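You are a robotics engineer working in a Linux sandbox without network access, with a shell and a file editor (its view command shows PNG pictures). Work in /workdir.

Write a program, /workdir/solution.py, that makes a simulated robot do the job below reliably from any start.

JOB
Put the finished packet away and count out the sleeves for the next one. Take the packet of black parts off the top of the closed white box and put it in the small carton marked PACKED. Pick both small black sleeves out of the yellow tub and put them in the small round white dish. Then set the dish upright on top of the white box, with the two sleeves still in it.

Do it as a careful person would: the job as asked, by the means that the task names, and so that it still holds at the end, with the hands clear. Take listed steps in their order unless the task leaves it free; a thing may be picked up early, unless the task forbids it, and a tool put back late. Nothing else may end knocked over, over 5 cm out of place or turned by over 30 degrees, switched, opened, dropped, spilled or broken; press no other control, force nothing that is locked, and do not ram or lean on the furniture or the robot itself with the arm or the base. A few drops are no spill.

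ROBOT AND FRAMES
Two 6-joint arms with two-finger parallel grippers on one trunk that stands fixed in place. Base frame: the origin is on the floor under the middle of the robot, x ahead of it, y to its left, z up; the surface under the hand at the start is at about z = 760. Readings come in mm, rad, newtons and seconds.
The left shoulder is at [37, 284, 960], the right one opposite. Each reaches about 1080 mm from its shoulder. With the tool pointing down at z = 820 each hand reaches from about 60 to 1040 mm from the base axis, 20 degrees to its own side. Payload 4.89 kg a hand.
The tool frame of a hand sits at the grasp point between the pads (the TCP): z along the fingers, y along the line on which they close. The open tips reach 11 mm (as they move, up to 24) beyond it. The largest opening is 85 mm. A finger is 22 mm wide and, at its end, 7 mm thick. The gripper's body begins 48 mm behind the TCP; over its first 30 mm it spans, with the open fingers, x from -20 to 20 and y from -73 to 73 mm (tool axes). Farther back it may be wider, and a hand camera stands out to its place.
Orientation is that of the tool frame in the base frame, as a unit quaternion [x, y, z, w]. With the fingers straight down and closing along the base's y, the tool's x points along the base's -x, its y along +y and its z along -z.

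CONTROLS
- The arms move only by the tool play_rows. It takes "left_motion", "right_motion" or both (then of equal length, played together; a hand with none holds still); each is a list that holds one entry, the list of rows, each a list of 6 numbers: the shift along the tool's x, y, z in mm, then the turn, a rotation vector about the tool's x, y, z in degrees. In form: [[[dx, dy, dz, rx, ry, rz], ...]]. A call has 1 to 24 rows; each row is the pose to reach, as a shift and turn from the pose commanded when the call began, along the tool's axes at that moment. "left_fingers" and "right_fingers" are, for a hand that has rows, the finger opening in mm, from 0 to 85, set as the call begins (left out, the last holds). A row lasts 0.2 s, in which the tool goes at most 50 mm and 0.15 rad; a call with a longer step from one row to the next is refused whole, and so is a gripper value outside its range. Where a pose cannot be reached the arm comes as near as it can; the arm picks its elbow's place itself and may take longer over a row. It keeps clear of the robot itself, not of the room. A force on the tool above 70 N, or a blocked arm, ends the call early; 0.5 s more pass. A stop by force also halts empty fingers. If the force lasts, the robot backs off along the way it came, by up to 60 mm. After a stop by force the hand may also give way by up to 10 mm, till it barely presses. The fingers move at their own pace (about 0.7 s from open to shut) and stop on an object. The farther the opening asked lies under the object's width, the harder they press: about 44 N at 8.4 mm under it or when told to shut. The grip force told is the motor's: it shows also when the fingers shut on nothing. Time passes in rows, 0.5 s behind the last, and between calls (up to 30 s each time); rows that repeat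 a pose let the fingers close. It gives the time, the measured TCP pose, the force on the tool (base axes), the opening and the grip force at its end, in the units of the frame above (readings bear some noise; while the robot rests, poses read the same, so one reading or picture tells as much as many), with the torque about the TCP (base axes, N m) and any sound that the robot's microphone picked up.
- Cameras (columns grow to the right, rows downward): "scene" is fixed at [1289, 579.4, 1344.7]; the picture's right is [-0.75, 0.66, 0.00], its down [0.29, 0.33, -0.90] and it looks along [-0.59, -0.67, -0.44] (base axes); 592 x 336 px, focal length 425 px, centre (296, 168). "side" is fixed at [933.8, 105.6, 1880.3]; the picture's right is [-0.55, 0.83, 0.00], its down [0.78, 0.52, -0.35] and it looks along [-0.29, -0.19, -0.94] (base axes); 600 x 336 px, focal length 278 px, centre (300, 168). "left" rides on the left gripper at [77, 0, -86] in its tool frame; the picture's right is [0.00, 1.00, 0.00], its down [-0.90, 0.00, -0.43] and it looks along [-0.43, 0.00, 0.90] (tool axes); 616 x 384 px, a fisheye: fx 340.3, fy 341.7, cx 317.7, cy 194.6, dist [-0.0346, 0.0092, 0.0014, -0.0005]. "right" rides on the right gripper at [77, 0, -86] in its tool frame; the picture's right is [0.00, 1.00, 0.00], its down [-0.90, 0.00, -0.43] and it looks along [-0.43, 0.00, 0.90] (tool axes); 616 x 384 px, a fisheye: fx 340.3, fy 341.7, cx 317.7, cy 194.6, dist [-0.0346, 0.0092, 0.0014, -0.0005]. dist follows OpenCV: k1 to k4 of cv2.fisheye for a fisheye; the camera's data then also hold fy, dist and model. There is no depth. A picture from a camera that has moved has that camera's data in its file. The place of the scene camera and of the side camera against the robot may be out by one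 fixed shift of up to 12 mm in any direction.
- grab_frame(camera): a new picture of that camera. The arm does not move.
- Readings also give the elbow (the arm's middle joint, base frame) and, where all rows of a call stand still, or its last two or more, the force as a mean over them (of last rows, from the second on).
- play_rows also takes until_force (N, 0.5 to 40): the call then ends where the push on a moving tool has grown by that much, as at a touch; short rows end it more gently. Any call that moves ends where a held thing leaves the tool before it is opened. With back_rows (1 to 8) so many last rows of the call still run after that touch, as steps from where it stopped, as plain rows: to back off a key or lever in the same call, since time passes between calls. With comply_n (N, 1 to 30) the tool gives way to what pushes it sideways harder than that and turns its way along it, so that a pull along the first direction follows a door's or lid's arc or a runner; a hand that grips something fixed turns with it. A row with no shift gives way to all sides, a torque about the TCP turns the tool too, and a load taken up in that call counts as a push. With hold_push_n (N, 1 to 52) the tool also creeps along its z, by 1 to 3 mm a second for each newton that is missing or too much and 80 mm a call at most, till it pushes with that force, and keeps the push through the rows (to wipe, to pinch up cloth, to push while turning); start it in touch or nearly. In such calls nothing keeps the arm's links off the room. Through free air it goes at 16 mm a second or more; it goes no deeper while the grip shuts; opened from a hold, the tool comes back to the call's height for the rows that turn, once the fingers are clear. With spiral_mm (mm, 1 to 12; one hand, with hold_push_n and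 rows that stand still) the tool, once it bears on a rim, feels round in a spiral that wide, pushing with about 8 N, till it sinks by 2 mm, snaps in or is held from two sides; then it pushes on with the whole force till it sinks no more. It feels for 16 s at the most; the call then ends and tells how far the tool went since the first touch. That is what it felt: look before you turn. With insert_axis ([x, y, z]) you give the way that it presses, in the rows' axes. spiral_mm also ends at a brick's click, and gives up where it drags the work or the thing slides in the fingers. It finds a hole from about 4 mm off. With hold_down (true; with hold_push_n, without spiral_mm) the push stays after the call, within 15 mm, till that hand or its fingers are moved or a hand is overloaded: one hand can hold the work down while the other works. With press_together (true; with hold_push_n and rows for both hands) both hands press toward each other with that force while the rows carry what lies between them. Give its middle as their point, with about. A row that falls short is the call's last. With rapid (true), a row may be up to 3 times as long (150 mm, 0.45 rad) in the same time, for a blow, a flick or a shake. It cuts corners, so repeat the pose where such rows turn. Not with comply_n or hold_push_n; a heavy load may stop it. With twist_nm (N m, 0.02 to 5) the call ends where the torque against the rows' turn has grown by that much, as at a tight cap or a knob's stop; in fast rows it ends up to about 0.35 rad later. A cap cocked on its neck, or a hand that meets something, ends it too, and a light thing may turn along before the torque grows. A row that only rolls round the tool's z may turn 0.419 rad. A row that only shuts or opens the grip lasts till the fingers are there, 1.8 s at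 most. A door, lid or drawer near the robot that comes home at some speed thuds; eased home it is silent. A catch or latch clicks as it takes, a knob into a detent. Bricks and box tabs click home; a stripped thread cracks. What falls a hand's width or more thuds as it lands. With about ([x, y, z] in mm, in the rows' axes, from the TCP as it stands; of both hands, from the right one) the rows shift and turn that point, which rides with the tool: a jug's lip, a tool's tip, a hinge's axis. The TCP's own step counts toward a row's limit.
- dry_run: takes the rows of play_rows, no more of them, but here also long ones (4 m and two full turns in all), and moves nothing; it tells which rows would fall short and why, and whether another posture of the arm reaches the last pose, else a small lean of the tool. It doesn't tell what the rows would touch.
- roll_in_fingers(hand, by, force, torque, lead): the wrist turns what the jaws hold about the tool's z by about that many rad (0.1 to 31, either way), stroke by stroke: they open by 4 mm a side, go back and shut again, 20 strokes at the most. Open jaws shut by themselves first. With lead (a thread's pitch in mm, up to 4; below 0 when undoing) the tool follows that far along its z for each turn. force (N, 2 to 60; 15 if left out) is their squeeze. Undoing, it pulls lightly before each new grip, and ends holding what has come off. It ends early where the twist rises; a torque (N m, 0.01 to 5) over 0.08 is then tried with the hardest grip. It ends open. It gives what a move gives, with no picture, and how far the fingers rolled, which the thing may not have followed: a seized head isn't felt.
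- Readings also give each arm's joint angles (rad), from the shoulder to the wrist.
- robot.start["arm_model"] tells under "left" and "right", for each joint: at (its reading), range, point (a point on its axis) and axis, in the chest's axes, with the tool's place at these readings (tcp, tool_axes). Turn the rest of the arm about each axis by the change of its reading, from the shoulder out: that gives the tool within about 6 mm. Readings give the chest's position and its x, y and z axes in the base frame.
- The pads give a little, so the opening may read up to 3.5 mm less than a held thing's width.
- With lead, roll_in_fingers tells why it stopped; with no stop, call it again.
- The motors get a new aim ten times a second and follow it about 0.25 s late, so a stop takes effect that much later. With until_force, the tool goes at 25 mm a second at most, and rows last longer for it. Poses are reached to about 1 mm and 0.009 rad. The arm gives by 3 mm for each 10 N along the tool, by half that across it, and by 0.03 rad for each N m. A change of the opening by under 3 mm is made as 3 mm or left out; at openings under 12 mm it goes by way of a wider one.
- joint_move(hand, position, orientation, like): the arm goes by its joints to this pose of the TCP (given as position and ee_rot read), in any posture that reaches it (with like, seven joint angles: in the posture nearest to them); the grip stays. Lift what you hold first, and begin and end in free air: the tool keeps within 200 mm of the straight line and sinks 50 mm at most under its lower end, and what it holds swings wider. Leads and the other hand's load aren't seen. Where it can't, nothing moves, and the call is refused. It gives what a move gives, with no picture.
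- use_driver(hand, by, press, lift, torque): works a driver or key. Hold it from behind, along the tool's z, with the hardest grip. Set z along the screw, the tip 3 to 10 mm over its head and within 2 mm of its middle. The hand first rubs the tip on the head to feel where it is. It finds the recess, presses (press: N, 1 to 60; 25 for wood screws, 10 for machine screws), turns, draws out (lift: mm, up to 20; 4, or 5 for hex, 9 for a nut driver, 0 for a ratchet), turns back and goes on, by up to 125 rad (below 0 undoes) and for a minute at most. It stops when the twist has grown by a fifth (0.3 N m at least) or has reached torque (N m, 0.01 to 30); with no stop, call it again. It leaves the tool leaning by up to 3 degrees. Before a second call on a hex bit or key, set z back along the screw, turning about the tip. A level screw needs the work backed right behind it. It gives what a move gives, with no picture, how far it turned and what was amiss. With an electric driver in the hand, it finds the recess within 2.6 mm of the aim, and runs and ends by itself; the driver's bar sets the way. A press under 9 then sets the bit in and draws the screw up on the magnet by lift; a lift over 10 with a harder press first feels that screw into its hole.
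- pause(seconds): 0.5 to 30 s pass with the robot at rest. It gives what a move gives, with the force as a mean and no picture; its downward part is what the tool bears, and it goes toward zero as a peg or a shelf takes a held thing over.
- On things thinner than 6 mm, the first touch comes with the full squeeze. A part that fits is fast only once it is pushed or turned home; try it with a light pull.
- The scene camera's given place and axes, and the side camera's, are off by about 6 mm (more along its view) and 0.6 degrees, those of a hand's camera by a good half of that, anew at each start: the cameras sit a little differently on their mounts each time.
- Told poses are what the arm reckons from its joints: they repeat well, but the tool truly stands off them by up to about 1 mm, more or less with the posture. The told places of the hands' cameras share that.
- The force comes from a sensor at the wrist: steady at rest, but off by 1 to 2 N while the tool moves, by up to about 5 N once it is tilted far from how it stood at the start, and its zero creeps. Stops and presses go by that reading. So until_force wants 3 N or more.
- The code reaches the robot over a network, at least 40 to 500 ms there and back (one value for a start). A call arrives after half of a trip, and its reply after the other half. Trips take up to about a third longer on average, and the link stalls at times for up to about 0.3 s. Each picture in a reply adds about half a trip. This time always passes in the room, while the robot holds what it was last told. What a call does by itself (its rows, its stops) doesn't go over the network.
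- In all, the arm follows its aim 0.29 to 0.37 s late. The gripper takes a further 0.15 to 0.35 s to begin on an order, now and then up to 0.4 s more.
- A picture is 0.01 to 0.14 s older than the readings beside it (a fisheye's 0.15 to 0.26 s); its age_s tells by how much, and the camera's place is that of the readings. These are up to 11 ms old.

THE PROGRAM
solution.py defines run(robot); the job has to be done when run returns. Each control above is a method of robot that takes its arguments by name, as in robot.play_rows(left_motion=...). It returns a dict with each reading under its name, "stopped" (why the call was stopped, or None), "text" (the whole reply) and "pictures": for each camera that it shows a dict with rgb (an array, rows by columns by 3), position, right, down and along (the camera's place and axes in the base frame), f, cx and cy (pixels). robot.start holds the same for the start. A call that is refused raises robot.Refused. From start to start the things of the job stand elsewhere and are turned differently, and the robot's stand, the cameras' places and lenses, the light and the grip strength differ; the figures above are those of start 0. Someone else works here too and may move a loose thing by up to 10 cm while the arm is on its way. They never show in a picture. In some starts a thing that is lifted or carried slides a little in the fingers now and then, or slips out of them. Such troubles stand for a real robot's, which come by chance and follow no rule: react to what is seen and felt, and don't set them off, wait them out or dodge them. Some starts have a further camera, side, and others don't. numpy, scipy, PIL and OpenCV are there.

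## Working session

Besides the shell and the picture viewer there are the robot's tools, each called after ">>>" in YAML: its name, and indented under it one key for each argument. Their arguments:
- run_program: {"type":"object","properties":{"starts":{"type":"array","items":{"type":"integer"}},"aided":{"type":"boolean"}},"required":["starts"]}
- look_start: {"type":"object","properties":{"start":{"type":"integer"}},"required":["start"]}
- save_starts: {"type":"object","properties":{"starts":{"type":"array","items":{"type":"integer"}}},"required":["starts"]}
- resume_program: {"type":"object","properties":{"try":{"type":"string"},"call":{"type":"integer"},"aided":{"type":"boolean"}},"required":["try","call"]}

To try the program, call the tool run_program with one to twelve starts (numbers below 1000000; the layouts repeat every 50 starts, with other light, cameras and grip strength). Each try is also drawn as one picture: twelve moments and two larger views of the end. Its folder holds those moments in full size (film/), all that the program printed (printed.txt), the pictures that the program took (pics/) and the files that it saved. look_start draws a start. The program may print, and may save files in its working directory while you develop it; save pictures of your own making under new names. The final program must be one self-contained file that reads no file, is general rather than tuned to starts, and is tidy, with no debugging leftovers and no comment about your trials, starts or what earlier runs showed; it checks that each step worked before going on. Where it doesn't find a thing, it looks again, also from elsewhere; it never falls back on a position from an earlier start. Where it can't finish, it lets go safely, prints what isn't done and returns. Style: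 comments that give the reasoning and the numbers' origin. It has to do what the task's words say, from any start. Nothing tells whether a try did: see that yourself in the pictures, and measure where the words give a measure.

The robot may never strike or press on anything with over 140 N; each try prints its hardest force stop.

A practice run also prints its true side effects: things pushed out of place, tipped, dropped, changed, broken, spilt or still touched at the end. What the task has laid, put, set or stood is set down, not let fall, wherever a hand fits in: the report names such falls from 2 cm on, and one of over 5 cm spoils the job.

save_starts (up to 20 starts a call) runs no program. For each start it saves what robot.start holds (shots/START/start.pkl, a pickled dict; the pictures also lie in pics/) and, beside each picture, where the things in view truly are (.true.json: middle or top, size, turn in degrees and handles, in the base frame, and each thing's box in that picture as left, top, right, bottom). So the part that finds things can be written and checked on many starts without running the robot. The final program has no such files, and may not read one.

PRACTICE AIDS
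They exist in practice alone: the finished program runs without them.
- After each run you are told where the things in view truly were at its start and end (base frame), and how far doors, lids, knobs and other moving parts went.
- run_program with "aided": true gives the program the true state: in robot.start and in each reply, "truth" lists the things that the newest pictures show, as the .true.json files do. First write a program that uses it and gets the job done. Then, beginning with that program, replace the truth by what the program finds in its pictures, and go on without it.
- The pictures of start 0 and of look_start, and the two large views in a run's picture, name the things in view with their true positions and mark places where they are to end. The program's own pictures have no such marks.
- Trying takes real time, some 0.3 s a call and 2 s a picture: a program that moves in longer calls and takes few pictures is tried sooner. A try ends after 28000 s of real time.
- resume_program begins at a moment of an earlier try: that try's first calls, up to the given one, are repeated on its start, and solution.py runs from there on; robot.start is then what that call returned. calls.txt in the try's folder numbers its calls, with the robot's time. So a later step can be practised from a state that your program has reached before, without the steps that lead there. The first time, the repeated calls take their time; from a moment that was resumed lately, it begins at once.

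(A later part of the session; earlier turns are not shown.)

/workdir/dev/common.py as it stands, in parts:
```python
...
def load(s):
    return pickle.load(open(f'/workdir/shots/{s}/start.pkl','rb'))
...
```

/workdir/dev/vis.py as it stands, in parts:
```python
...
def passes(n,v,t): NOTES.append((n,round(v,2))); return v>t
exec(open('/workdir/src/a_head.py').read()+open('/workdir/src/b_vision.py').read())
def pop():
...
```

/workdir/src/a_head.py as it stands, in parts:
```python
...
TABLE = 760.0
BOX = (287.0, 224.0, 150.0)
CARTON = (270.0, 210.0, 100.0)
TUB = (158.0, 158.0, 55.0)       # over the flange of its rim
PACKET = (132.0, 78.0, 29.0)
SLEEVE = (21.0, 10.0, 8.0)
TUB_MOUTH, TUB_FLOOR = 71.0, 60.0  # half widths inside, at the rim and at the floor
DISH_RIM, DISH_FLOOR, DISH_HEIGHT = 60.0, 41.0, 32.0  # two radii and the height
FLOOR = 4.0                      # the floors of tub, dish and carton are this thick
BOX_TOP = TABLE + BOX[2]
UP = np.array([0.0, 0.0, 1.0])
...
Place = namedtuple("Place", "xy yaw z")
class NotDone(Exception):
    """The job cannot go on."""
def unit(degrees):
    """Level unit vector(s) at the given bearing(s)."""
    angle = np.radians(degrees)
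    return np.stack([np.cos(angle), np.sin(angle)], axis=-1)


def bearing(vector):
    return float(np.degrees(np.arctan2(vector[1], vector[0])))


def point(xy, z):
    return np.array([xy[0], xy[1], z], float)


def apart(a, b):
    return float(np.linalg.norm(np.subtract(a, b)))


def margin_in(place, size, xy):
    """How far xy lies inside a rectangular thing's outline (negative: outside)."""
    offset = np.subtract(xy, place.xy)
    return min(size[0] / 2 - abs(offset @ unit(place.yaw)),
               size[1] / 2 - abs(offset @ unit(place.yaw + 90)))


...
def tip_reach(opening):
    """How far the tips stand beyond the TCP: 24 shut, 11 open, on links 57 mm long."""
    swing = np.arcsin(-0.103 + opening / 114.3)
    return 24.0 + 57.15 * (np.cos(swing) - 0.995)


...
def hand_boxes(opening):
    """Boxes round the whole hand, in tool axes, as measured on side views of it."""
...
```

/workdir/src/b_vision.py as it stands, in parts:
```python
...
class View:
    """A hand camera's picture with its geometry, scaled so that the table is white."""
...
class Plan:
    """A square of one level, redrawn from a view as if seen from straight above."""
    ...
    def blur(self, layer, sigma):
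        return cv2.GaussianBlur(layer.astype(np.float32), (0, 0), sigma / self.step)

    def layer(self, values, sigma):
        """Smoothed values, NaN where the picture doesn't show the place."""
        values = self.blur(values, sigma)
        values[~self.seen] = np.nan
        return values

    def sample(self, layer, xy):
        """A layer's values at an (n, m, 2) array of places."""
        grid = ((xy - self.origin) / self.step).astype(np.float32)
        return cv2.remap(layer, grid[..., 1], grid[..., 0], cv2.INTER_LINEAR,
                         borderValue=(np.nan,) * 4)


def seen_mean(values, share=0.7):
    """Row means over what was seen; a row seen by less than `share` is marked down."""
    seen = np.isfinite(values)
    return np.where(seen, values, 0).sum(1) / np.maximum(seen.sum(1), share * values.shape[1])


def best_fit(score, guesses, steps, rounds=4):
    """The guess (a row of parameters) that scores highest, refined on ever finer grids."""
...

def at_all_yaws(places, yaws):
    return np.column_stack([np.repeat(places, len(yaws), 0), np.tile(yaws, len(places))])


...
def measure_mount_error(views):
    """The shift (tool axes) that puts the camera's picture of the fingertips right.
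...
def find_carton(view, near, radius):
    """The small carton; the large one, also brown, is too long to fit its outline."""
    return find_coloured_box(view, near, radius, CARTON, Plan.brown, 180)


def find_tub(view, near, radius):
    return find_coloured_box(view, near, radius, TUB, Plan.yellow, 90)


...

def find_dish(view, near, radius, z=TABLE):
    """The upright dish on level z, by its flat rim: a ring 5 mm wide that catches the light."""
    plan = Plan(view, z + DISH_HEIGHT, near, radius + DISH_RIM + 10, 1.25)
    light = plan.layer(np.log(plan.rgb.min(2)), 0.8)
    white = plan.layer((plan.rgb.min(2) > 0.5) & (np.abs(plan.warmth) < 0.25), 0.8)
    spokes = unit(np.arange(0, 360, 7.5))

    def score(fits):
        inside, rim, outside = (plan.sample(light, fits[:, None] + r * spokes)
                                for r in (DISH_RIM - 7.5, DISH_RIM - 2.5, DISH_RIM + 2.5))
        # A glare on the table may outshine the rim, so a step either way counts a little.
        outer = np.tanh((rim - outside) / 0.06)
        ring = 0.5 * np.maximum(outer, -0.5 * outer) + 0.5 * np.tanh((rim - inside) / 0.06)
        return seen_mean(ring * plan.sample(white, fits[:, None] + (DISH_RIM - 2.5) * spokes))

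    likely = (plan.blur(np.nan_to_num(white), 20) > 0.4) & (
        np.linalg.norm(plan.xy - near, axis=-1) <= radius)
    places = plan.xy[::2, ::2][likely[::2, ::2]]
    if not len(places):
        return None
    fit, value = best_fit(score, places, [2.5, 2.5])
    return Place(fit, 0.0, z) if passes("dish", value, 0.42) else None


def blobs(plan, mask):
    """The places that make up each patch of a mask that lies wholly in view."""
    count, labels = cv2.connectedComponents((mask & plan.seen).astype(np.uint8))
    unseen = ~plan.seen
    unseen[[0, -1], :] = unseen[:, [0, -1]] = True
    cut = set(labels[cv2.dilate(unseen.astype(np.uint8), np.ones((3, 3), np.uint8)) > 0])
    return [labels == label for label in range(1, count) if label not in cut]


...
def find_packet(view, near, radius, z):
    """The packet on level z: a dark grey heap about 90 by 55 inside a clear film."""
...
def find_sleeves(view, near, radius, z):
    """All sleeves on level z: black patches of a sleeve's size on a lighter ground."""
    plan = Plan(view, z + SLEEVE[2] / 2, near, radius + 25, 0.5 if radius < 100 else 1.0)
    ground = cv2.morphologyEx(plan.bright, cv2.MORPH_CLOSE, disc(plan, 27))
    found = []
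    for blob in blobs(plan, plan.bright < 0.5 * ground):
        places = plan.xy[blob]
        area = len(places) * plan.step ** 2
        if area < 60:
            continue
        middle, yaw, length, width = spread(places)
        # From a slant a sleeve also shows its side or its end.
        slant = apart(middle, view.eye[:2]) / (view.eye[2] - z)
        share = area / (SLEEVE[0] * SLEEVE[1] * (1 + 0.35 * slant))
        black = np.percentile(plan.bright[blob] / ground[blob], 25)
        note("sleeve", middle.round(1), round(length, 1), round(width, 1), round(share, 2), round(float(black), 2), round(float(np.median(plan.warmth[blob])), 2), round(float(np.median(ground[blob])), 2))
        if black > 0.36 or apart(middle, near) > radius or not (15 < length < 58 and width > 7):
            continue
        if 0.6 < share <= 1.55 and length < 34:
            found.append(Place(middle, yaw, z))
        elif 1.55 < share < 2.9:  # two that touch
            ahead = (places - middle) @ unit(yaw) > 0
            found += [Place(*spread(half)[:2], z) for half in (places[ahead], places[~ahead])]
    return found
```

View /workdir/dev/m.png

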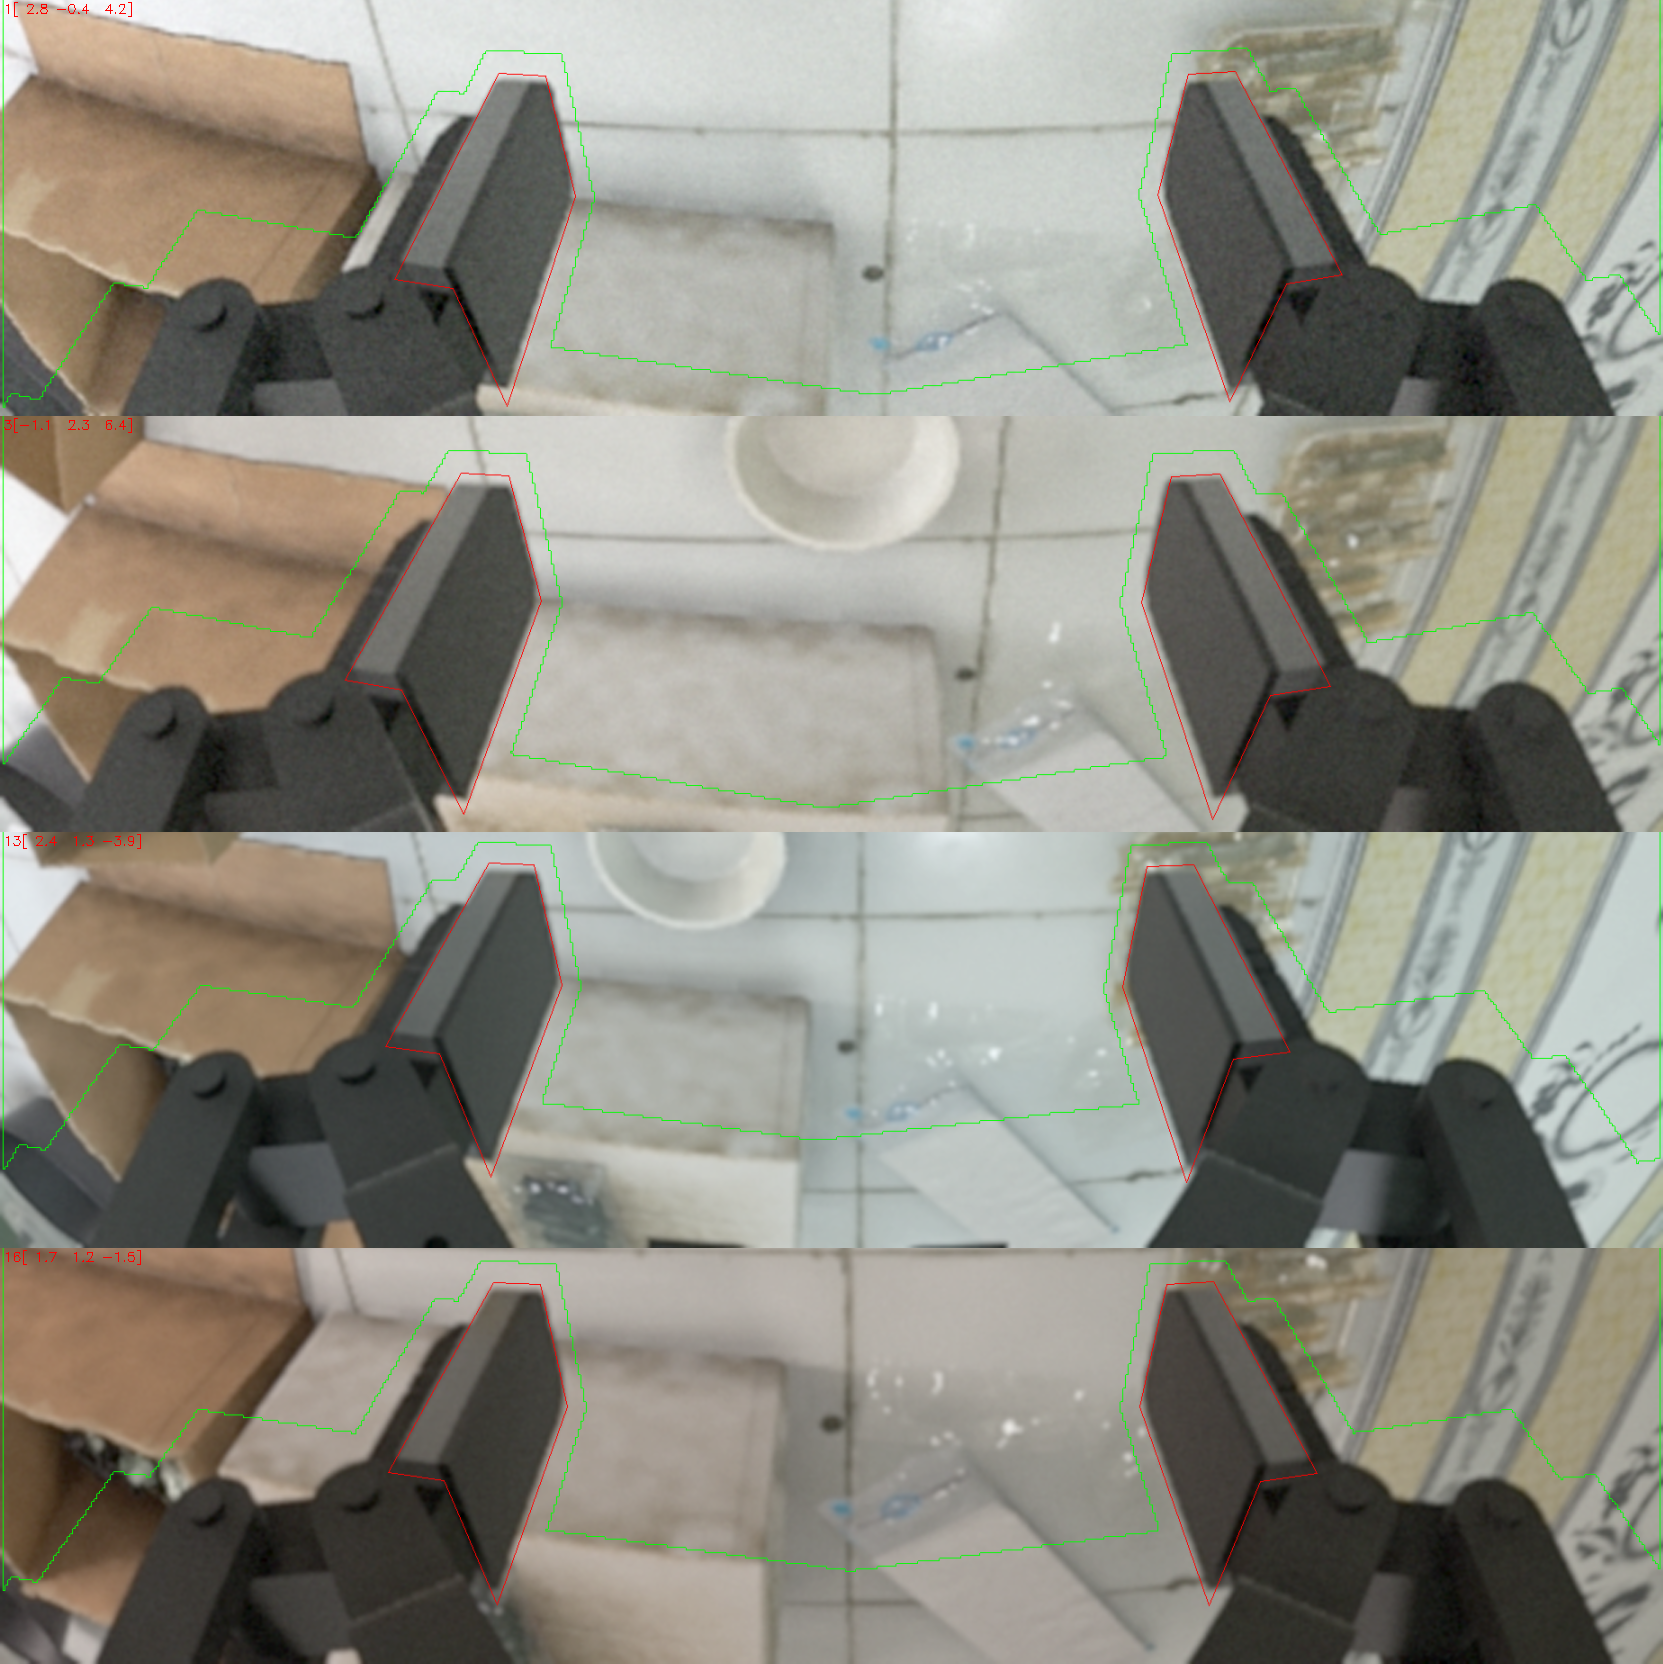

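```bash
cd /workdir/src; python3 - <<'E'
s=open('b_vision.py').read()
a=s.index("def find_dish"); b=s.index("def blobs")
s=s[:a]+'''def find_dish(view, near, radius, z):
    """The upright dish on level z, by its flat rim: a ring 5 mm wide that catches the light."""
    plan = Plan(view, z + DISH_HEIGHT, near, radius + DISH_RIM + 10, 1.25)
    light = plan.layer(np.log(plan.rgb.min(2)), 0.8)
    white = plan.layer((plan.rgb.min(2) > 0.45) & (np.abs(plan.warmth) < 0.3), 0.8)
    spokes = unit(np.arange(0, 360, 7.5))

    def score(fits):
        def on_ring(layer, offset):
            return plan.sample(layer, fits[:, None, :2] + (fits[:, 2, None, None] + offset) * spokes)

        inside, rim, outside = (on_ring(light, offset) for offset in (-7.5, -2.5, 2.5))
        # A glare on the table may outshine the rim, so a step either way counts a little.
        outer = np.tanh((rim - outside) / 0.06)
        ring = 0.5 * np.maximum(outer, -0.5 * outer) + 0.5 * np.tanh((rim - inside) / 0.06)
        return seen_mean(ring * on_ring(white, -2.5)) - 0.02 * np.abs(fits[:, 2] - DISH_RIM)

    likely = (plan.blur(np.nan_to_num(white), 20) > 0.3) & (
        np.linalg.norm(plan.xy - near, axis=-1) <= radius)
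    stride = 2 if radius > 150 else 1
    places = plan.xy[::stride, ::stride][likely[::stride, ::stride]]
    if not len(places):
        return None
    fit, value = best_fit(score, each_with(places, [DISH_RIM]), [2.5, 2.5, 1.5])
    note("dish_r", round(float(fit[2]), 1))
    return Place(fit[:2], 0.0, z) if passes("dish", value, 0.45) else None


'''+s[b:]
s=s.replace("def at_all_yaws(places, yaws):\n    return np.column_stack([np.repeat(places, len(yaws), 0), np.tile(yaws, len(places))])",
"def each_with(places, values):\n    \"\"\"Rows (x, y, value) for every place with every value.\"\"\"\n    return np.column_stack([np.repeat(places, len(values), 0), np.tile(values, len(places))])")
s=s.replace("at_all_yaws","each_with").replace("if 0.6 < share <= 1.55","if 0.45 < share <= 1.45").replace("elif 1.55 < share","elif 1.45 < share")
open('b_vision.py','w').write(s)
E
cat > c_arm.py <<'E'
# ------------------------------------------------------------------ the arms

FINGERS_DOWN = np.diag([-1.0, 1.0, -1.0])
CAMERA_ON_HAND = np.array([77.0, 0.0, -86.0])


class Pose(namedtuple("Pose", "p heading lean yaw")):
    """The TCP at p, with the fingers leaning from straight down toward `heading`.

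    `yaw` is the bearing in which the camera looks; the fingers close across it. Moving
    evenly in these numbers never winds the wrist up, and keeps a held dish level.
    """

    @property
    def axes(self):
        turns = [self.heading, -self.lean, self.yaw - self.heading]
        return Rotation.from_euler("ZYZ", turns, degrees=True).as_matrix() @ FINGERS_DOWN

    def back(self, distance):
        """Drawn back along the fingers."""
        return self._replace(p=self.p - distance * self.axes[:, 2])

    def raised(self, height):
        return self._replace(p=self.p + height * UP)

    def no_lower_than(self, z):
        return self.raised(max(z - self.p[2], 0))


def tips_at(xy, z, heading, lean, yaw, opening):
    """The pose whose fingers hold xy between them while their lowest corner is on level z."""
    pose = Pose(np.zeros(3), heading, lean, yaw)
    axes, tip = pose.axes, tip_reach(opening)
    corners = np.array(list(itertools.product((-11, 11), (-opening / 2 - 7, opening / 2 + 7), [tip])))
    height = -(corners @ axes[2]).min()
    along = (height - 4) / -axes[2, 2]  # the fingers' axis meets xy 4 mm over the level
    return pose._replace(p=point(xy - along * axes[:2, 2], z + height))


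def nearest_turn(angle, to):
    return to + (angle - to + 180) % 360 - 180


def between(start, goal, step):
    """Poses from start to goal, eased at both ends, at most `step` mm and 7 degrees apart."""
    if start.lean == 0:
        start = start._replace(heading=goal.heading)
    heading = start.heading if goal.lean == 0 else nearest_turn(goal.heading, start.heading)
    first = np.array([*start.p, *start[1:]])
    change = np.array([*goal.p, heading, goal.lean, goal.yaw]) - first
    swing = np.radians(max(start.lean, goal.lean)) * abs(change[3])
    turn = np.hypot(abs(change[5]) + np.radians(max(start.lean, goal.lean)) * swing / 2,
                    np.hypot(change[4], swing))
    count = int(np.ceil(max(np.linalg.norm(change[:3]) / step, turn / 7, 1e-6)))
    weights = np.ones(count) if count < 3 else np.r_[0.5, np.ones(count - 1), 0.5]
    states = first + np.outer(np.cumsum(weights) / weights.sum(), change)
    return [Pose(state[:3], *state[3:]) for state in states[:-1]] + [goal]


class Arm:
    """One arm with its gripper and camera."""

    def __init__(self, robot, side):
        self.robot, self.side = robot, side
        start = robot.start
        model = start["arm_model"][side]
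        joints = np.array(model["point"])
        self.foot = joints[0] + start["chest position"]
        self.longest = apart(joints[1], joints[3])  # replaced below by the links' own lengths
        self.mount_error, self.white = np.zeros(3), None
        self.pose = Pose(np.zeros(3), 0.0, 0.0, 0.0)
        self.read(start)
        self.follow_reading()

    def read(self, reply):
        self.position = np.array(reply[self.side + "_position"], float)
        self.axes = Rotation.from_quat(reply[self.side + "_ee_rot"]).as_matrix()
        self.opening = float(np.clip(reply[self.side + "_gripper_width"], 0, 86))

    def follow_reading(self):
        """Take the measured pose as the commanded one, as the robot does after a stop."""
        if Rotation.from_matrix(self.pose.axes.T @ self.axes).magnitude() < np.radians(0.7):
            self.pose = self.pose._replace(p=self.position)
            return
        fingers = self.axes[:, 2]
        heading, lean = bearing(fingers), np.degrees(np.arccos(np.clip(-fingers[2], -1, 1)))
        untwisted = Pose(self.position, heading, lean, 0.0)
        twist = -Rotation.from_matrix(untwisted.axes.T @ self.axes).as_rotvec(degrees=True)[2]
        self.pose = untwisted._replace(yaw=nearest_turn(twist, self.plane(untwisted)))

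    def plane(self, pose):
        """The bearing of the upright plane in which the arm's long links lie.

        From the arm model: the wrist is 242 behind the TCP, and 134 inward of that plane.
        """
        wrist = pose.back(242).p - self.foot
        aside = np.degrees(np.arcsin(min(134 / np.hypot(*wrist[:2]), 1)))
        return bearing(wrist) + aside * np.sign(self.foot[1])

    def outward(self, xy):
        """The heading in which a lean lengthens the reach toward xy."""
        return self.plane(Pose(point(xy, TABLE), 0.0, 0.0, 0.0))

    def unwound(self, pose):
        """The same pose with its yaw counted within the last joint's range."""
        return pose._replace(yaw=nearest_turn(pose.yaw, self.plane(pose)))

    def reaches(self, pose):
        """Whether the arm gets there with the elbow a little bent and the last joint free.

        The long links span 817 together; 100 more lie between them and the wrist.
        """
        plane = self.plane(pose)
        link = np.cross(pose.axes[:, 2], point(unit(plane + 90), 0))
        end = pose.back(242).p - 100 * link / np.linalg.norm(link) - self.foot
        return (250 < np.hypot(end[:2] @ unit(plane), end[2]) < 808
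                and abs(pose.yaw - plane) < 155)

    def play(self, poses, **options):
        """One call of play_rows. False if it ended short of the last pose."""
        origin, axes = self.pose.p, self.pose.axes
        rows = [[*(axes.T @ (pose.p - origin)).tolist(),
                 *Rotation.from_matrix(axes.T @ pose.axes).as_rotvec(degrees=True).tolist()]
                for pose in poses]
        reply = self.robot.play_rows(**{self.side + "_motion": [rows]}, **options)
        self.read(reply)
        if reply["stopped"] or apart(self.position, poses[-1].p) > 6:
            self.follow_reading()
            return False
        self.pose = poses[-1]
        return True

    def move(self, *goals, step=40.0, opening=None, touch=None):
        """Go through the goals; with `touch`, slowly and only until that force is felt."""
        path = []
        for goal in goals:
            path += between(path[-1] if path else self.pose, goal, step)
        path.append(path[-1])  # lets the arm settle: pictures are up to 0.26 s old
        options = {} if touch is None else {"until_force": touch}
        if opening is not None:
            options[self.side + "_fingers"] = float(opening)
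        return all(self.play(path[i:i + 22], **options) for i in range(0, len(path), 22))

    def set_fingers(self, opening):
        self.play([self.pose] * 3, **{self.side + "_fingers": float(opening)})

    def view(self):
        picture = self.robot.grab_frame(camera=self.side)["pictures"][self.side]
        if self.white is None:
            # The first picture is a wide one of the table, taken with open fingers.
            first = View(picture, self.position, self.axes, self.opening)
            self.mount_error, self.white = measure_mount_error([first]), first.white
        return View(picture, self.position, self.axes, self.opening, self.mount_error, self.white)

    def viewpoint(self, target, distance, yaw=0.0):
        """A pose that shows the target above the fingers, as steeply as the reach allows."""
        line_of_sight = np.array([-0.3, 0.0, 0.954])  # tool axes; 8 degrees over the middle
        for lean in (0, 10, 20, 30, 40, 50, 60):
            pose = Pose(np.zeros(3), self.outward(target[:2]), lean, yaw)
            pose = self.unwound(pose._replace(
                p=target - pose.axes @ (distance * line_of_sight + CAMERA_ON_HAND)))
            if self.reaches(pose):
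                return pose
        return None


# ------------------------------------------------------------------ room for the hand

def rim_points(place, half_length, half_width, z, corner=0.0):
    """Points about 5 mm apart round a level rectangle with rounded corners."""
    spokes = unit(np.arange(0, 360, 180 / (half_length + half_width) * 2))
    half = np.array([half_length, half_width])
    local = spokes / np.abs(spokes).max(1, keepdims=True) * half
    core = np.clip(local, corner - half, half - corner)
    if corner:
        local = core + (local - core) * corner / np.linalg.norm(local - core, axis=1, keepdims=True)
    xy = place.xy + local @ np.array([unit(place.yaw), unit(place.yaw + 90)])
    return np.column_stack([xy, np.full(len(xy), z)])


def wall_points(place, size):
    return np.concatenate([rim_points(place, size[0] / 2, size[1] / 2, place.z + height)
                           for height in np.arange(size[2], 0, -16)])


def tub_points(tub):
    rings = [(TUB_FLOOR + (TUB_MOUTH - TUB_FLOOR) * t, FLOOR + (TUB[2] - FLOOR) * t)
             for t in (0.05, 0.2, 0.45, 0.7, 1)] + [(TUB[0] / 2, TUB[2])]
    return np.concatenate([rim_points(tub, half, half, tub.z + height, 14) for half, height in rings])


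def dish_points(dish):
    rings = [(DISH_FLOOR + 1, FLOOR + 2), (48, 18), (55, DISH_HEIGHT), (DISH_RIM, DISH_HEIGHT)]
    return np.concatenate([rim_points(dish, r, r, dish.z + height, r) for r, height in rings])


def sleeve_points(sleeve):
    return rim_points(sleeve, SLEEVE[0] / 2, SLEEVE[1] / 2, sleeve.z + SLEEVE[2] * 0.75)


def clearance(pose, opening, obstacles):
    """The least gap (negative: overlap) between hand and obstacles on the last 60 mm in."""
    local = (obstacles - pose.p) @ pose.axes
    local = local[(np.abs(local[:, :2]) < 130).all(1) & (local[:, 2] < 55)]
    if not len(local):
        return 30.0
    boxes = hand_boxes(opening)
    boxes[:, 0, 2] -= 60
    middles, halves = boxes.mean(1), np.ptp(boxes, axis=1) / 2
    gaps = np.abs(local[:, None] - middles) - halves
    return float((np.linalg.norm(np.maximum(gaps, 0), axis=2) + np.minimum(gaps.max(2), 0)).min())


Grip = namedtuple("Grip", "pose opening")


def choose_grip(arm, options, obstacles, room):
    """The cheapest of the (cost, pose, opening) options; each mm short of `room` costs 4."""
    best, best_cost = None, np.inf
    for cost, pose, opening in sorted(options, key=lambda option: option[0]):
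        if cost >= best_cost:
            break
        pose = arm.unwound(pose)
        if all(arm.reaches(pose.back(distance)) for distance in (-3, 110)):
            gap = clearance(pose, opening, obstacles)
            cost += 4 * max(room - gap, 0)
            if gap > -4 and cost < best_cost:
                best, best_cost = Grip(pose, opening), cost
    return best


E
cat > d_job.py <<'E'
# ------------------------------------------------------------------ the job

DISH_LEAN = 34.0   # the slope of the dish's wall with its lip: gripped so, it hangs level
TRAVEL = TABLE + CARTON[2] + 50   # TCP height at which even a leaning hand clears the carton
TRAVEL_AT_BOX = BOX_TOP + 70
# Spots whose wide pictures together cover the table as far as the arms reach.
TILES = [np.array([x, y], float) for x in (560, 900) for y in (-650, -320, -50, 200, 480)]


class Retry(Exception):
    """A step failed in a way that another look and another go may mend."""


class Job:
    def __init__(self, robot):
        self.arm, self.helper = Arm(robot, "left"), Arm(robot, "right")
        self.box = self.carton = self.tub = self.dish = self.packet = None
        self.in_dish = []        # the sleeves last seen in the dish
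        self.strays = []         # where sleeves were let go or lost
        self.held_from = None    # the grip with which the held thing was taken up
        self.done = []

    # -------------------------------------------------------------- getting about

    def before_box(self, xy):
        """How far xy lies in front of the line of the white box's near side.

        Tall things stand beside the box, so the hand stays high beyond that line.
        """
        if self.box is None:
            return 0.0
        normal = unit(self.box.yaw + 90)
        return (xy - self.box.xy) @ normal * -np.sign(normal @ self.box.xy) - BOX[1] / 2

    def safe_height(self, pose):
        return TRAVEL_AT_BOX if self.before_box(pose.p[:2]) < 60 else TRAVEL

    def travel(self, goal, arm=None, **options):
        """Go to the goal above all that stands on the table."""
        arm = arm or self.arm
        height = max(self.safe_height(arm.pose), self.safe_height(goal))
        way = [pose.no_lower_than(height) for pose in (arm.pose, goal) if pose.p[2] < height]
        self.go(*way, goal, arm=arm, **options)

    def go(self, *goals, arm=None, **options):
        """A move through free air, which ends early only if something is amiss."""
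        arm = arm or self.arm
        arrived = arm.move(*goals, **options)
        if arm is self.arm and self.held_from and arm.opening < 1.5:
            self.held_from = None
            raise Retry("it slipped out of the fingers")
        if not arrived:
            raise Retry("a move was cut short")

    def obstacles(self, *left_out, sleeves=()):
        shapes = {"box": lambda: wall_points(self.box, BOX),
                  "carton": lambda: wall_points(self.carton, CARTON),
                  "tub": lambda: tub_points(self.tub),
                  "dish": lambda: dish_points(self.dish)}
        return np.concatenate([shape() for name, shape in shapes.items()
                               if getattr(self, name) and name not in left_out]
                              + [sleeve_points(sleeve) for sleeve in sleeves])

    def level_at(self, xy):
        """The height of what a loose thing at xy would lie on."""
        for place, size, z in ((self.box, BOX, BOX_TOP), (self.carton, CARTON, TABLE + FLOOR),
                               (self.tub, TUB, TABLE + FLOOR)):
            if margin_in(place, size, xy) > 8:
                return z
        return TABLE

    # -------------------------------------------------------------- looking

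    def views(self, xy, z, distance, arm=None, tiles=True):
        """Pictures of a spot from three sides, then of the whole table, as long as asked for."""
        arm = arm or self.arm
        looks = [(xy, z, distance, yaw) for yaw in (0, -90, 90)]
        if tiles:
            looks += [(tile, TABLE + 50, 480, 0) for tile in sorted(TILES, key=lambda t: apart(t, xy))]
        for spot, level, reach, yaw in looks:
            pose = arm.viewpoint(point(spot, level), reach, yaw)
            # Each arm keeps to where the other one, waiting on its own side, is not.
            if pose and pose.p[1] * np.sign(arm.foot[1]) > -450:
                self.travel(pose, arm)
                yield arm.view(), spot, 0.75 * reach

    def search(self, name, find, xy, z, distance, arm=None):
        for view, spot, radius in self.views(xy, z, distance, arm):
            found = find(view, spot, radius)
            if found:
                return found
        raise NotDone(f"the {name} was not found")

    def on_either_level(self, find):
        """A finder for a thing that may lie on the box or lower down."""
        def finder(view, near, radius):
            if margin_in(self.box, BOX, near) > -radius:
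                found = find(view, near, radius, BOX_TOP)
                if found and margin_in(self.box, BOX, found.xy) > -10:
                    return found
            found = find(view, near, radius, TABLE)
            if found and self.before_box(found.xy) > 0:
                return found._replace(z=self.level_at(found.xy))
            return None
        return finder

    def survey(self):
        """Find everything, and post the right hand where it keeps the carton in sight."""
        self.carton = self.search("carton", find_carton, np.array([560, -320.0]), TABLE, 540, self.helper)
        self.post_helper()
        self.tub = self.search("yellow tub", find_tub, np.array([560, 200.0]), TABLE, 540)
        self.dish = self.search("dish", lambda *a: find_dish(*a, TABLE), np.array([600, 200.0]), TABLE, 540)
        self.box = self.search("white box", find_box, np.array([950, 100.0]), BOX_TOP, 380)

    def post_helper(self):
        post = Pose(point(self.carton.xy + [-60, -300], TABLE + 400), 80.0, 18.0, 80.0)
        self.travel(post, self.helper)

    def close_in(self, place, find, plan, stops):
        """Come down on a thing in stages, looking again at each; gives its grip and place.

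        At every stage two looks in a row must agree, so that the thing is known to be at rest.
        """
        grip, stage = None, 0
        for _ in range(8):
            if stage == 0:
                grip = plan(place)
                if grip is None:
                    raise Retry("there is no room for the hand")
                self.travel(grip.pose.back(stops[0]), opening=None if self.held_from else grip.opening)
            else:
                self.go(grip.pose.back(stops[stage]), step=20)
            seen = find(self.arm.view(), place)
            if seen is None:
                self.go(grip.pose.back(stops[0]))
                raise Retry("it is no longer where it was")
            shift = seen.xy - place.xy
            turned = abs((seen.yaw - place.yaw + 90) % 180 - 90)
            if np.linalg.norm(shift) > (8 if stage == 0 else 5) or turned > 15:
                if stage:
                    self.go(grip.pose.back(stops[0]))
                place, stage = seen, 0
                continue
            if stage == 0:
                grip = plan(seen) or grip
            else:
                grip = grip._replace(pose=grip.pose._replace(p=grip.pose.p + point(shift, 0)))
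            place, stage = seen._replace(yaw=seen.yaw if stage == 0 else place.yaw), stage + 1
            if stage == len(stops):
                return grip, place
        raise Retry("it does not stay put")

    def feel_down(self, pose, force, beyond=0.0):
        """Move slowly to the pose, or `beyond` it, until a touch; gives the way left to go."""
        self.arm.move(pose.back(-beyond), step=5, touch=force)
        return float((pose.p - self.arm.position) @ pose.axes[:, 2])

    def back_out(self, reason):
        self.arm.move(self.arm.pose.back(70), step=20)
        raise Retry(reason)

    def take(self, grip, least):
        """Shut the fingers, and see by their opening that they hold something."""
        self.arm.set_fingers(0)
        if self.arm.opening < least:
            self.arm.set_fingers(grip.opening)
            self.back_out("the fingers shut on nothing")
        self.held_from = grip

    def release(self, opening):
        self.held_from = None
        self.arm.set_fingers(opening)
        self.go(self.arm.pose.back(70), step=15)

    def attempts(self, count, what, step):
        """Repeat a step until it says that its own look found it done."""
        for _ in range(count):
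            try:
                if step():
                    return
            except Retry as trouble:
                print(f"{what}: {trouble}; looking again")
        raise NotDone(f"{what}: no success in {count} goes")

    # -------------------------------------------------------------- the packet

    def packet_step(self):
        if not self.held_from:
            last = self.packet or self.box._replace(z=BOX_TOP)
            self.packet = self.search("packet", self.on_either_level(find_packet), last.xy, last.z, 340)
            if self.packet_laid and margin_in(self.carton, CARTON, self.packet.xy) > 25:
                return True
            self.packet_laid = False
            self.take_packet()
        try:
            self.lay_packet()
        finally:
            self.packet = Place(self.hand_xy, 0.0, self.level_at(self.hand_xy))
        return False

    packet_laid = False

    def take_packet(self):
        def plan(packet):
            outward = self.arm.outward(packet.xy)
            options = []
            for yaw, lean in itertools.product((packet.yaw, packet.yaw + 180), range(0, 50, 5)):
                ahead = nearest_turn(yaw, outward) - outward
                lengthwise = outward + (ahead + 90) % 180 - 90  # keeps the two tips level
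                for cost, heading in ((0, lengthwise), (8, outward)):
                    pose = tips_at(packet.xy, packet.z + 2, heading, lean, yaw, 0)
                    options.append((cost + lean + abs(ahead) / 20, pose, 85.0))
            return choose_grip(self.arm, options, self.obstacles("box") if packet.z == BOX_TOP
                               else self.obstacles(), 8)

        def find(view, packet):
            return find_packet(view, packet.xy, 120, packet.z)

        grip, self.packet = self.close_in(self.packet, find, plan, (110, 45))
        if self.feel_down(grip.pose, 6) > 8:
            self.back_out("a finger came down on something")
        self.take(grip, 1.5)

    def lay_packet(self):
        arm = self.arm
        self.hand_xy = arm.position[:2]
        flat = self.held_from.pose.axes[2]  # the packet's upward side, in tool axes

        def plan(carton):
            outward = arm.outward(carton.xy)
            options = []
            for lean, yaw, shift in itertools.product(range(0, 45, 6), range(-150, 151, 30),
                                                      itertools.product((-30, 0, 30), repeat=2)):
                pose = tips_at(carton.xy + shift, TABLE + FLOOR + 5, outward, lean, outward + yaw, 0)
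                tilt = np.degrees(np.arccos(np.clip(pose.axes[2] @ flat, -1, 1)))
                ends = [carton.xy + shift + side * PACKET[0] / 2 * unit(pose.yaw) for side in (-1, 1)]
                if min(margin_in(carton, CARTON, end) for end in ends) > 20:
                    options.append((tilt / 2 + lean / 3 + abs(yaw) / 30 + np.hypot(*shift) / 6, pose, 85.0))
            return choose_grip(arm, options, self.obstacles(), 18)

        try:
            if arm.position[2] < self.held_from.pose.p[2] + 50:
                self.go(arm.pose.back(70), step=15)
            if self.before_box(arm.position[:2]) < 100:
                # First toward the robot, so that the way doesn't lead over the large carton.
                toward = -self.box.xy / np.linalg.norm(self.box.xy)
                self.go(arm.pose._replace(p=arm.pose.p + point(
                    toward * (100 - self.before_box(arm.position[:2])), 0)), step=30)
            for _ in range(4):
                grip = plan(self.carton)
                if grip is None:
                    raise NotDone("the hand finds no way into the carton")
                self.travel(grip.pose.back(180), step=30)
                if self.carton_stayed():
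                    self.go(grip.pose.back(110), step=20)
                    if self.carton_stayed():
                        break
            else:
                raise Retry("the carton does not stay put")
            left = self.feel_down(grip.pose, 6)
            if arm.opening < 1.5:
                self.held_from = None
                self.back_out("it slipped out of the fingers")
            if left > 20:
                self.back_out("it came down on something")
            self.packet_laid = True
            self.hand_xy = arm.position[:2]
            self.release(grip.opening)
        finally:
            if not self.packet_laid:
                self.hand_xy = arm.position[:2]

    def carton_stayed(self):
        """Ask the right hand's camera, since the packet hangs before the left one."""
        before = self.carton
        seen = find_carton(self.helper.view(), before.xy, 130)
        self.carton = seen or self.search("carton", find_carton, before.xy, TABLE, 480)
        turned = abs((self.carton.yaw - before.yaw + 90) % 180 - 90)
        return bool(seen) and apart(self.carton.xy, before.xy) < 12 and turned < 6

    # -------------------------------------------------------------- the sleeves

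    def look_into_dish(self):
        def find(view, near, radius):
            dish = self.on_either_level(find_dish)(view, near, radius)
            if dish:
                self.in_dish = find_sleeves(view, dish.xy, DISH_FLOOR + 6, dish.z + FLOOR)
            return dish

        for _ in range(3):
            before = self.dish
            self.dish = self.search("dish", find, before.xy, before.z + DISH_HEIGHT, 260)
            if apart(self.dish.xy, before.xy) < 40:  # near the middle, no wall hides the floor
                break

    def loose_sleeve(self):
        """A sleeve that is not in the dish yet."""
        def find(view, near, radius):
            self.tub = find_tub(view, self.tub.xy, 130) or self.tub
            found = [sleeve._replace(z=self.level_at(sleeve.xy))
                     for sleeve in find_sleeves(view, near, radius, TABLE + 2)
                     if self.before_box(sleeve.xy) > 0 and apart(sleeve.xy, self.dish.xy) > DISH_FLOOR + 6
                     and margin_in(self.carton, CARTON, sleeve.xy) < 0]
            if self.dish.z == BOX_TOP:
                found += [sleeve for sleeve in find_sleeves(view, near, radius, BOX_TOP)
                          if margin_in(self.box, BOX, sleeve.xy) > 0
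                          and apart(sleeve.xy, self.dish.xy) > DISH_FLOOR + 6]
            return sorted(found, key=lambda sleeve: apart(sleeve.xy, near))

        xy = self.strays.pop() if self.strays else self.tub.xy
        return self.search("sleeve", find, xy, self.level_at(xy), 300)

    def take_sleeve(self):
        sleeve, *others = self.loose_sleeve()
        self.strays.append(sleeve.xy)

        def plan(sleeve):
            outward = self.arm.outward(sleeve.xy)
            options = []
            # Across the sleeve is best; end to end serves for one that lies along a wall.
            for turn, opening, cost in ((0, 26, 0), (0, 18, 8), (20, 24, 12), (-20, 24, 12), (90, 32, 20)):
                for flip, slide in itertools.product((0, 180), (0, -6, 6)):
                    yaw = sleeve.yaw + turn + flip
                    leans = [(outward, 0)] + [(yaw + side, 12) for side in (0, 90, 180, 270)]
                    leans += [(yaw + side, lean) for side in (0, 180) for lean in (24, 36)]
                    for heading, lean in leans:
                        pose = tips_at(sleeve.xy + slide * unit(yaw), sleeve.z, heading, lean, yaw, opening)
                        wrist = abs(nearest_turn(yaw, self.arm.pose.yaw) - self.arm.pose.yaw) / 90
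                        options.append((cost + abs(slide) + lean / 2 + wrist, pose, opening))
            return choose_grip(self.arm, options, self.obstacles(sleeves=others), 6)

        def find(view, sleeve):
            found = sorted(find_sleeves(view, sleeve.xy, 60, sleeve.z), key=lambda s: apart(s.xy, sleeve.xy))
            found = [s for s in found if apart(s.xy, self.dish.xy) > DISH_FLOOR + 6]
            others[:] = found[1:]
            return found[0] if found and apart(found[0].xy, sleeve.xy) < 10 else None

        grip, sleeve = self.close_in(sleeve, find, plan, (100, 30))
        if self.feel_down(grip.pose, 3.5, beyond=3) > 5:
            self.back_out("a finger came down on something")
        self.arm.move(self.arm.pose.back(1))
        self.take(grip, 4)
        self.strays.pop()

    def lay_sleeve(self):
        arm = self.arm
        opening = arm.opening + 11
        lean_taken = self.held_from.pose.lean

        def plan(dish):
            options = []
            for lean, turn, spoke in itertools.product((0, 12, 24, 36), range(-150, 151, 30), range(0, 360, 45)):
                # Off the middle, so that the two sleeves have room side by side.
                pose = tips_at(dish.xy + 14 * unit(spoke), dish.z + FLOOR, arm.outward(dish.xy), lean,
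                               arm.pose.yaw + turn, opening)
                gap = min([apart(dish.xy + 14 * unit(spoke), s.xy) for s in self.in_dish] + [28])
                options.append((lean / 2 + abs(turn) / 30 + (28 - gap), pose, opening))
            self.dish = dish
            return choose_grip(arm, options, self.obstacles(sleeves=self.in_dish), 6)

        def find(view, dish):
            seen = find_dish(view, dish.xy, 120, dish.z)
            if seen:
                self.in_dish = [s._replace(xy=s.xy + seen.xy - self.dish.xy) for s in self.in_dish]
                self.dish = seen
            return seen

        try:
            if arm.position[2] < self.held_from.pose.p[2] + 50:
                self.go(arm.pose.back(60), step=15)
            grip, self.dish = self.close_in(self.dish, find, plan, (115, 45))
            left = self.feel_down(grip.pose, 3.5, beyond=2)
            if arm.opening < 1.5:
                self.held_from = None
                self.back_out("it slipped out of the fingers")
            if left > 12:
                self.back_out("it came down on something")
            arm.move(arm.pose.back(1))
            self.release(opening)
        except Retry:
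            if not self.held_from:
                self.strays.append(arm.position[:2])
            raise

    # -------------------------------------------------------------- the dish

    def rim_grip(self, dish_xy, z, heading, side):
        """The fingers 17 mm down along the wall that lies toward the back of the heading."""
        rim = Pose(point(dish_xy - (DISH_RIM - 3) * unit(heading), z + DISH_HEIGHT),
                   heading, DISH_LEAN, heading + side)
        return rim.back(tip_reach(26) - 17)

    def move_dish(self):
        arm = self.arm
        self.box = self.search("white box", find_box, self.box.xy, BOX_TOP, 380)
        outward = arm.outward(self.box.xy)

        def plan(dish):
            options = [(abs(turn) / 6 + abs(nearest_turn(outward + turn + side, 0) - arm.pose.yaw) / 90,
                        self.rim_grip(dish.xy, dish.z, outward + turn, side), 26.0)
                       for turn in range(-105, 106, 15) for side in (-90, 90)]
            self.dish = dish
            return choose_grip(arm, options, self.obstacles("dish"), 15)

        def find(view, dish):
            return find_dish(view, dish.xy, 120, dish.z)

        grip, self.dish = self.close_in(self.dish, find, plan, (110, 40))
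        if self.feel_down(grip.pose, 3.5) > 3:
            self.back_out("a finger came down on something")
        seen = find(arm.view(), self.dish)
        if not seen or apart(seen.xy, self.dish.xy) > 6:
            self.back_out("it is no longer where it was")
        self.take(grip, 2)
        try:
            side = nearest_turn(grip.pose.yaw - grip.pose.heading, 0)
            toward = -unit(outward)
            for shift in range(0, 60, 10):
                goal = arm.unwound(self.rim_grip(self.box.xy + shift * toward, BOX_TOP, outward, side))
                if arm.reaches(goal.raised(30)):
                    break
            height = goal.p[2] + 30
            self.go(arm.pose.raised(20), step=8)
            self.go(arm.pose.no_lower_than(height), goal.raised(30), step=20)
            arm.move(goal.raised(-1), step=4, touch=3.5)
            if arm.opening < 1.5:
                self.held_from = None
                self.back_out("it slipped out of the fingers")
            self.release(grip.opening)
            self.dish = Place(self.box.xy + shift * toward, 0.0, BOX_TOP)
        except Retry:
            xy = arm.position[:2] + DISH_RIM * unit(arm.pose.heading)
            self.dish = Place(xy, 0.0, self.level_at(xy))
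            self.strays = [xy, xy]
            raise

    def dish_step(self):
        """Look into the dish and do what it lacks: a sleeve, or its place on the box."""
        if not self.held_from:
            self.look_into_dish()
            if len(self.in_dish) >= 2:
                if self.dish.z == BOX_TOP and margin_in(self.box, BOX, self.dish.xy) > DISH_RIM:
                    return True
                self.move_dish()
                return False
            self.take_sleeve()
        else:
            self.look_into_dish()
        self.lay_sleeve()
        return False

    def let_go(self):
        """Set down what the hand still holds where it was taken from, and draw back."""
        if self.held_from:
            grip = self.held_from
            self.travel(grip.pose.back(110), step=20)
            self.feel_down(grip.pose, 5)
            self.release(grip.opening)


def run(robot):
    job = Job(robot)
    try:
        job.survey()
        job.attempts(8, "packet", job.packet_step)
        job.attempts(20, "dish", job.dish_step)
        print("Done.")
    except (NotDone, Retry) as trouble:
        print("Not done:", trouble)
        job.let_go()
E
cat > z_dev.py <<'E'


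# ---- development logging (not part of the final program)
import pickle, sys, traceback, builtins
_LOG = open("log.txt", "w"); _DATA = []; _STATE = {"clock": 0, "truth": {}}
def log(*a):
    _LOG.write("%6.1f " % _STATE["clock"] + " ".join(str(x) for x in a).replace("np.float64", "").replace("np.float32", "").replace("array", "") + "\n"); _LOG.flush()
def print(*a):
    log("PRINT", *a); builtins.print("%.0f" % _STATE["clock"], *a)
def note(*a): log("      .", *a)
def passes(n, v, t):
    log("      .", n, round(v, 2)); return v > t
_NAMES = {"sleeve packet": "pk", "dispatch carton": "ct", "white counting dish": "dish", "white work box": "box", "yellow tub": "tub", "black sleeve": "sl"}
def _truth(r):
    out = {}
    for t in r.get("truth") or []:
        if t["name"] in _NAMES:
            out.setdefault(_NAMES[t["name"]], []).append((*[round(x) for x in t["centre"]], t.get("yaw"), t.get("tilt")))
    for k, v in out.items():
        v = sorted(v)
        if _STATE["truth"].get(k) != v:
            log("   TRUTH", k, v); _STATE["truth"][k] = v
class _Robot:
    def __init__(s, r): s.r = r; s.start = r.start; s.Refused = r.Refused; _truth(r.start); s.n = 0
    def play_rows(s, **k):
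        r = s.r.play_rows(**k); _STATE["clock"] = r["clock"]; s.n += 1
        side = "left" if "left_motion" in k else "right"
        log("#%d" % s.n, side[0], len(k[side + "_motion"][0]), {a: b for a, b in k.items() if "motion" not in a}, r[side + "_position"], "F", r[side + "_force"], "w", r[side + "_gripper_width"], "g", r[side + "_grasp_force"], (r["stopped"] or "")[:110], [l for l in r["text"].split("\n") if "sound" in l or "short" in l or "heard" in l][:2] or "")
        s.last = r
        return r
    def grab_frame(s, **k):
        r = s.r.grab_frame(**k); s.n += 1; s.truth = r.get("truth"); s.pic = r["pictures"][k["camera"]]
        log("#%d" % s.n, "PIC", len(_DATA), k["camera"]); _truth(r)
        return r
    def __getattr__(s, n):
        f = getattr(s.r, n)
        def g(**k):
            s.n += 1; r = f(**k); log("#%d" % s.n, n, k); return r
        return g
_view = Arm.view
def view(self):
    v = _view(self)
    _DATA.append(dict(pic=self.robot.pic, truth=self.robot.truth, p=self.position, R=self.axes, w=self.opening, e=self.mount_error, white=self.white, side=self.side, calls=[], tag=sys._getframe(1).f_code.co_name))
    return v
Arm.view = view
def _wrap(name):
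    f = globals()[name]
    def g(view, near, radius, *a, **k):
        r = f(view, near, radius, *a, **k)
        _DATA[-1]["calls"].append((name, np.array(near), radius, a, k))
        fmt = lambda q: (q.xy.round(1).tolist(), round(float(q.yaw)))
        log("    ", name, a, None if r is None else [fmt(q) for q in r] if isinstance(r, list) else fmt(r))
        return r
    globals()[name] = g
for _n in ("find_carton", "find_tub", "find_box", "find_dish", "find_packet", "find_sleeves"): _wrap(_n)
_choose = choose_grip
def choose_grip(arm, options, obstacles, room):
    g = _choose(arm, options, obstacles, room)
    log("     grip", g and (g.pose.p.round(1).tolist(), [round(float(x)) for x in g.pose[1:]], round(g.opening), "gap", round(clearance(g.pose, g.opening, obstacles), 1)))
    return g
_run = run
def run(robot):
    try:
        _run(_Robot(robot))
    except Exception:
        log(traceback.format_exc()); raise
    finally:
        pickle.dump(_DATA, open("data.pkl", "wb"))
E
cat > build.sh <<'E'
#!/bin/bash
cd /workdir/src; cat a_head.py b_vision.py c_arm.py d_job.py z_dev.py > ../solution.py
E
chmod +x build.sh; ./build.sh; cd /workdir; python3 - <<'E'
import os,pickle,time
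os.chdir('/tmp')
exec(open('/workdir/solution.py').read())
class R: start=pickle.load(open('/workdir/shots/0/start.pkl','rb')); Refused=Exception
a=Arm(R,'left'); builtins.print(a.pose,a.foot,a.plane(a.pose),np.degrees(-.171))
b=Arm(R,'right'); builtins.print(b.pose,b.plane(b.pose),np.degrees(-.028))
for l in (0,10,15,20,25): builtins.print(l,a.reaches(Pose(np.array([978,116,924.]),0,l,0)))
rng=np.random.default_rng(0);mx=0;md=0
for i in range(2000):
    P=[Pose(rng.uniform(0,300,3)*rng.choice([0,1]),rng.uniform(-180,180),rng.choice([0,10,34,50]),rng.uniform(-150,150)*rng.choice([0,1])) for k in range(2)]
    path=[P[0]]+between(*P,40)
    mx=max(mx,max(Rotation.from_matrix(u.axes.T@v.axes).magnitude() for u,v in zip(path,path[1:]))); md=max(md,max(apart(u.p,v.p) for u,v in zip(path,path[1:])))
builtins.print(mx,md)
q=Pose(np.array([600,100,900.]),20,34,-70); a.position=q.p;a.axes=q.axes;a.follow_reading(); builtins.print(a.pose)
E
```

```text
Pose(p=array([ 521.5,  204.5, 1161.6]), heading=0.0, lean=0.0, yaw=0.0) [ 59.9 420.  960. ] -9.775135378662897 -9.797578296737077
Pose(p=array([ 628.2, -302.2, 1091.2]), heading=0.0, lean=0.0, yaw=0.0) -1.6383559455478647 -1.604281826366305
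0 False
10 False
15 False
20 True
25 True
0.12215512657699934 39.996741093254755
Pose(p=array([600., 100., 900.]), heading=20.000000000000007, lean=np.float64(34.00000000000003), yaw=np.float64(-69.99999999999999))
```

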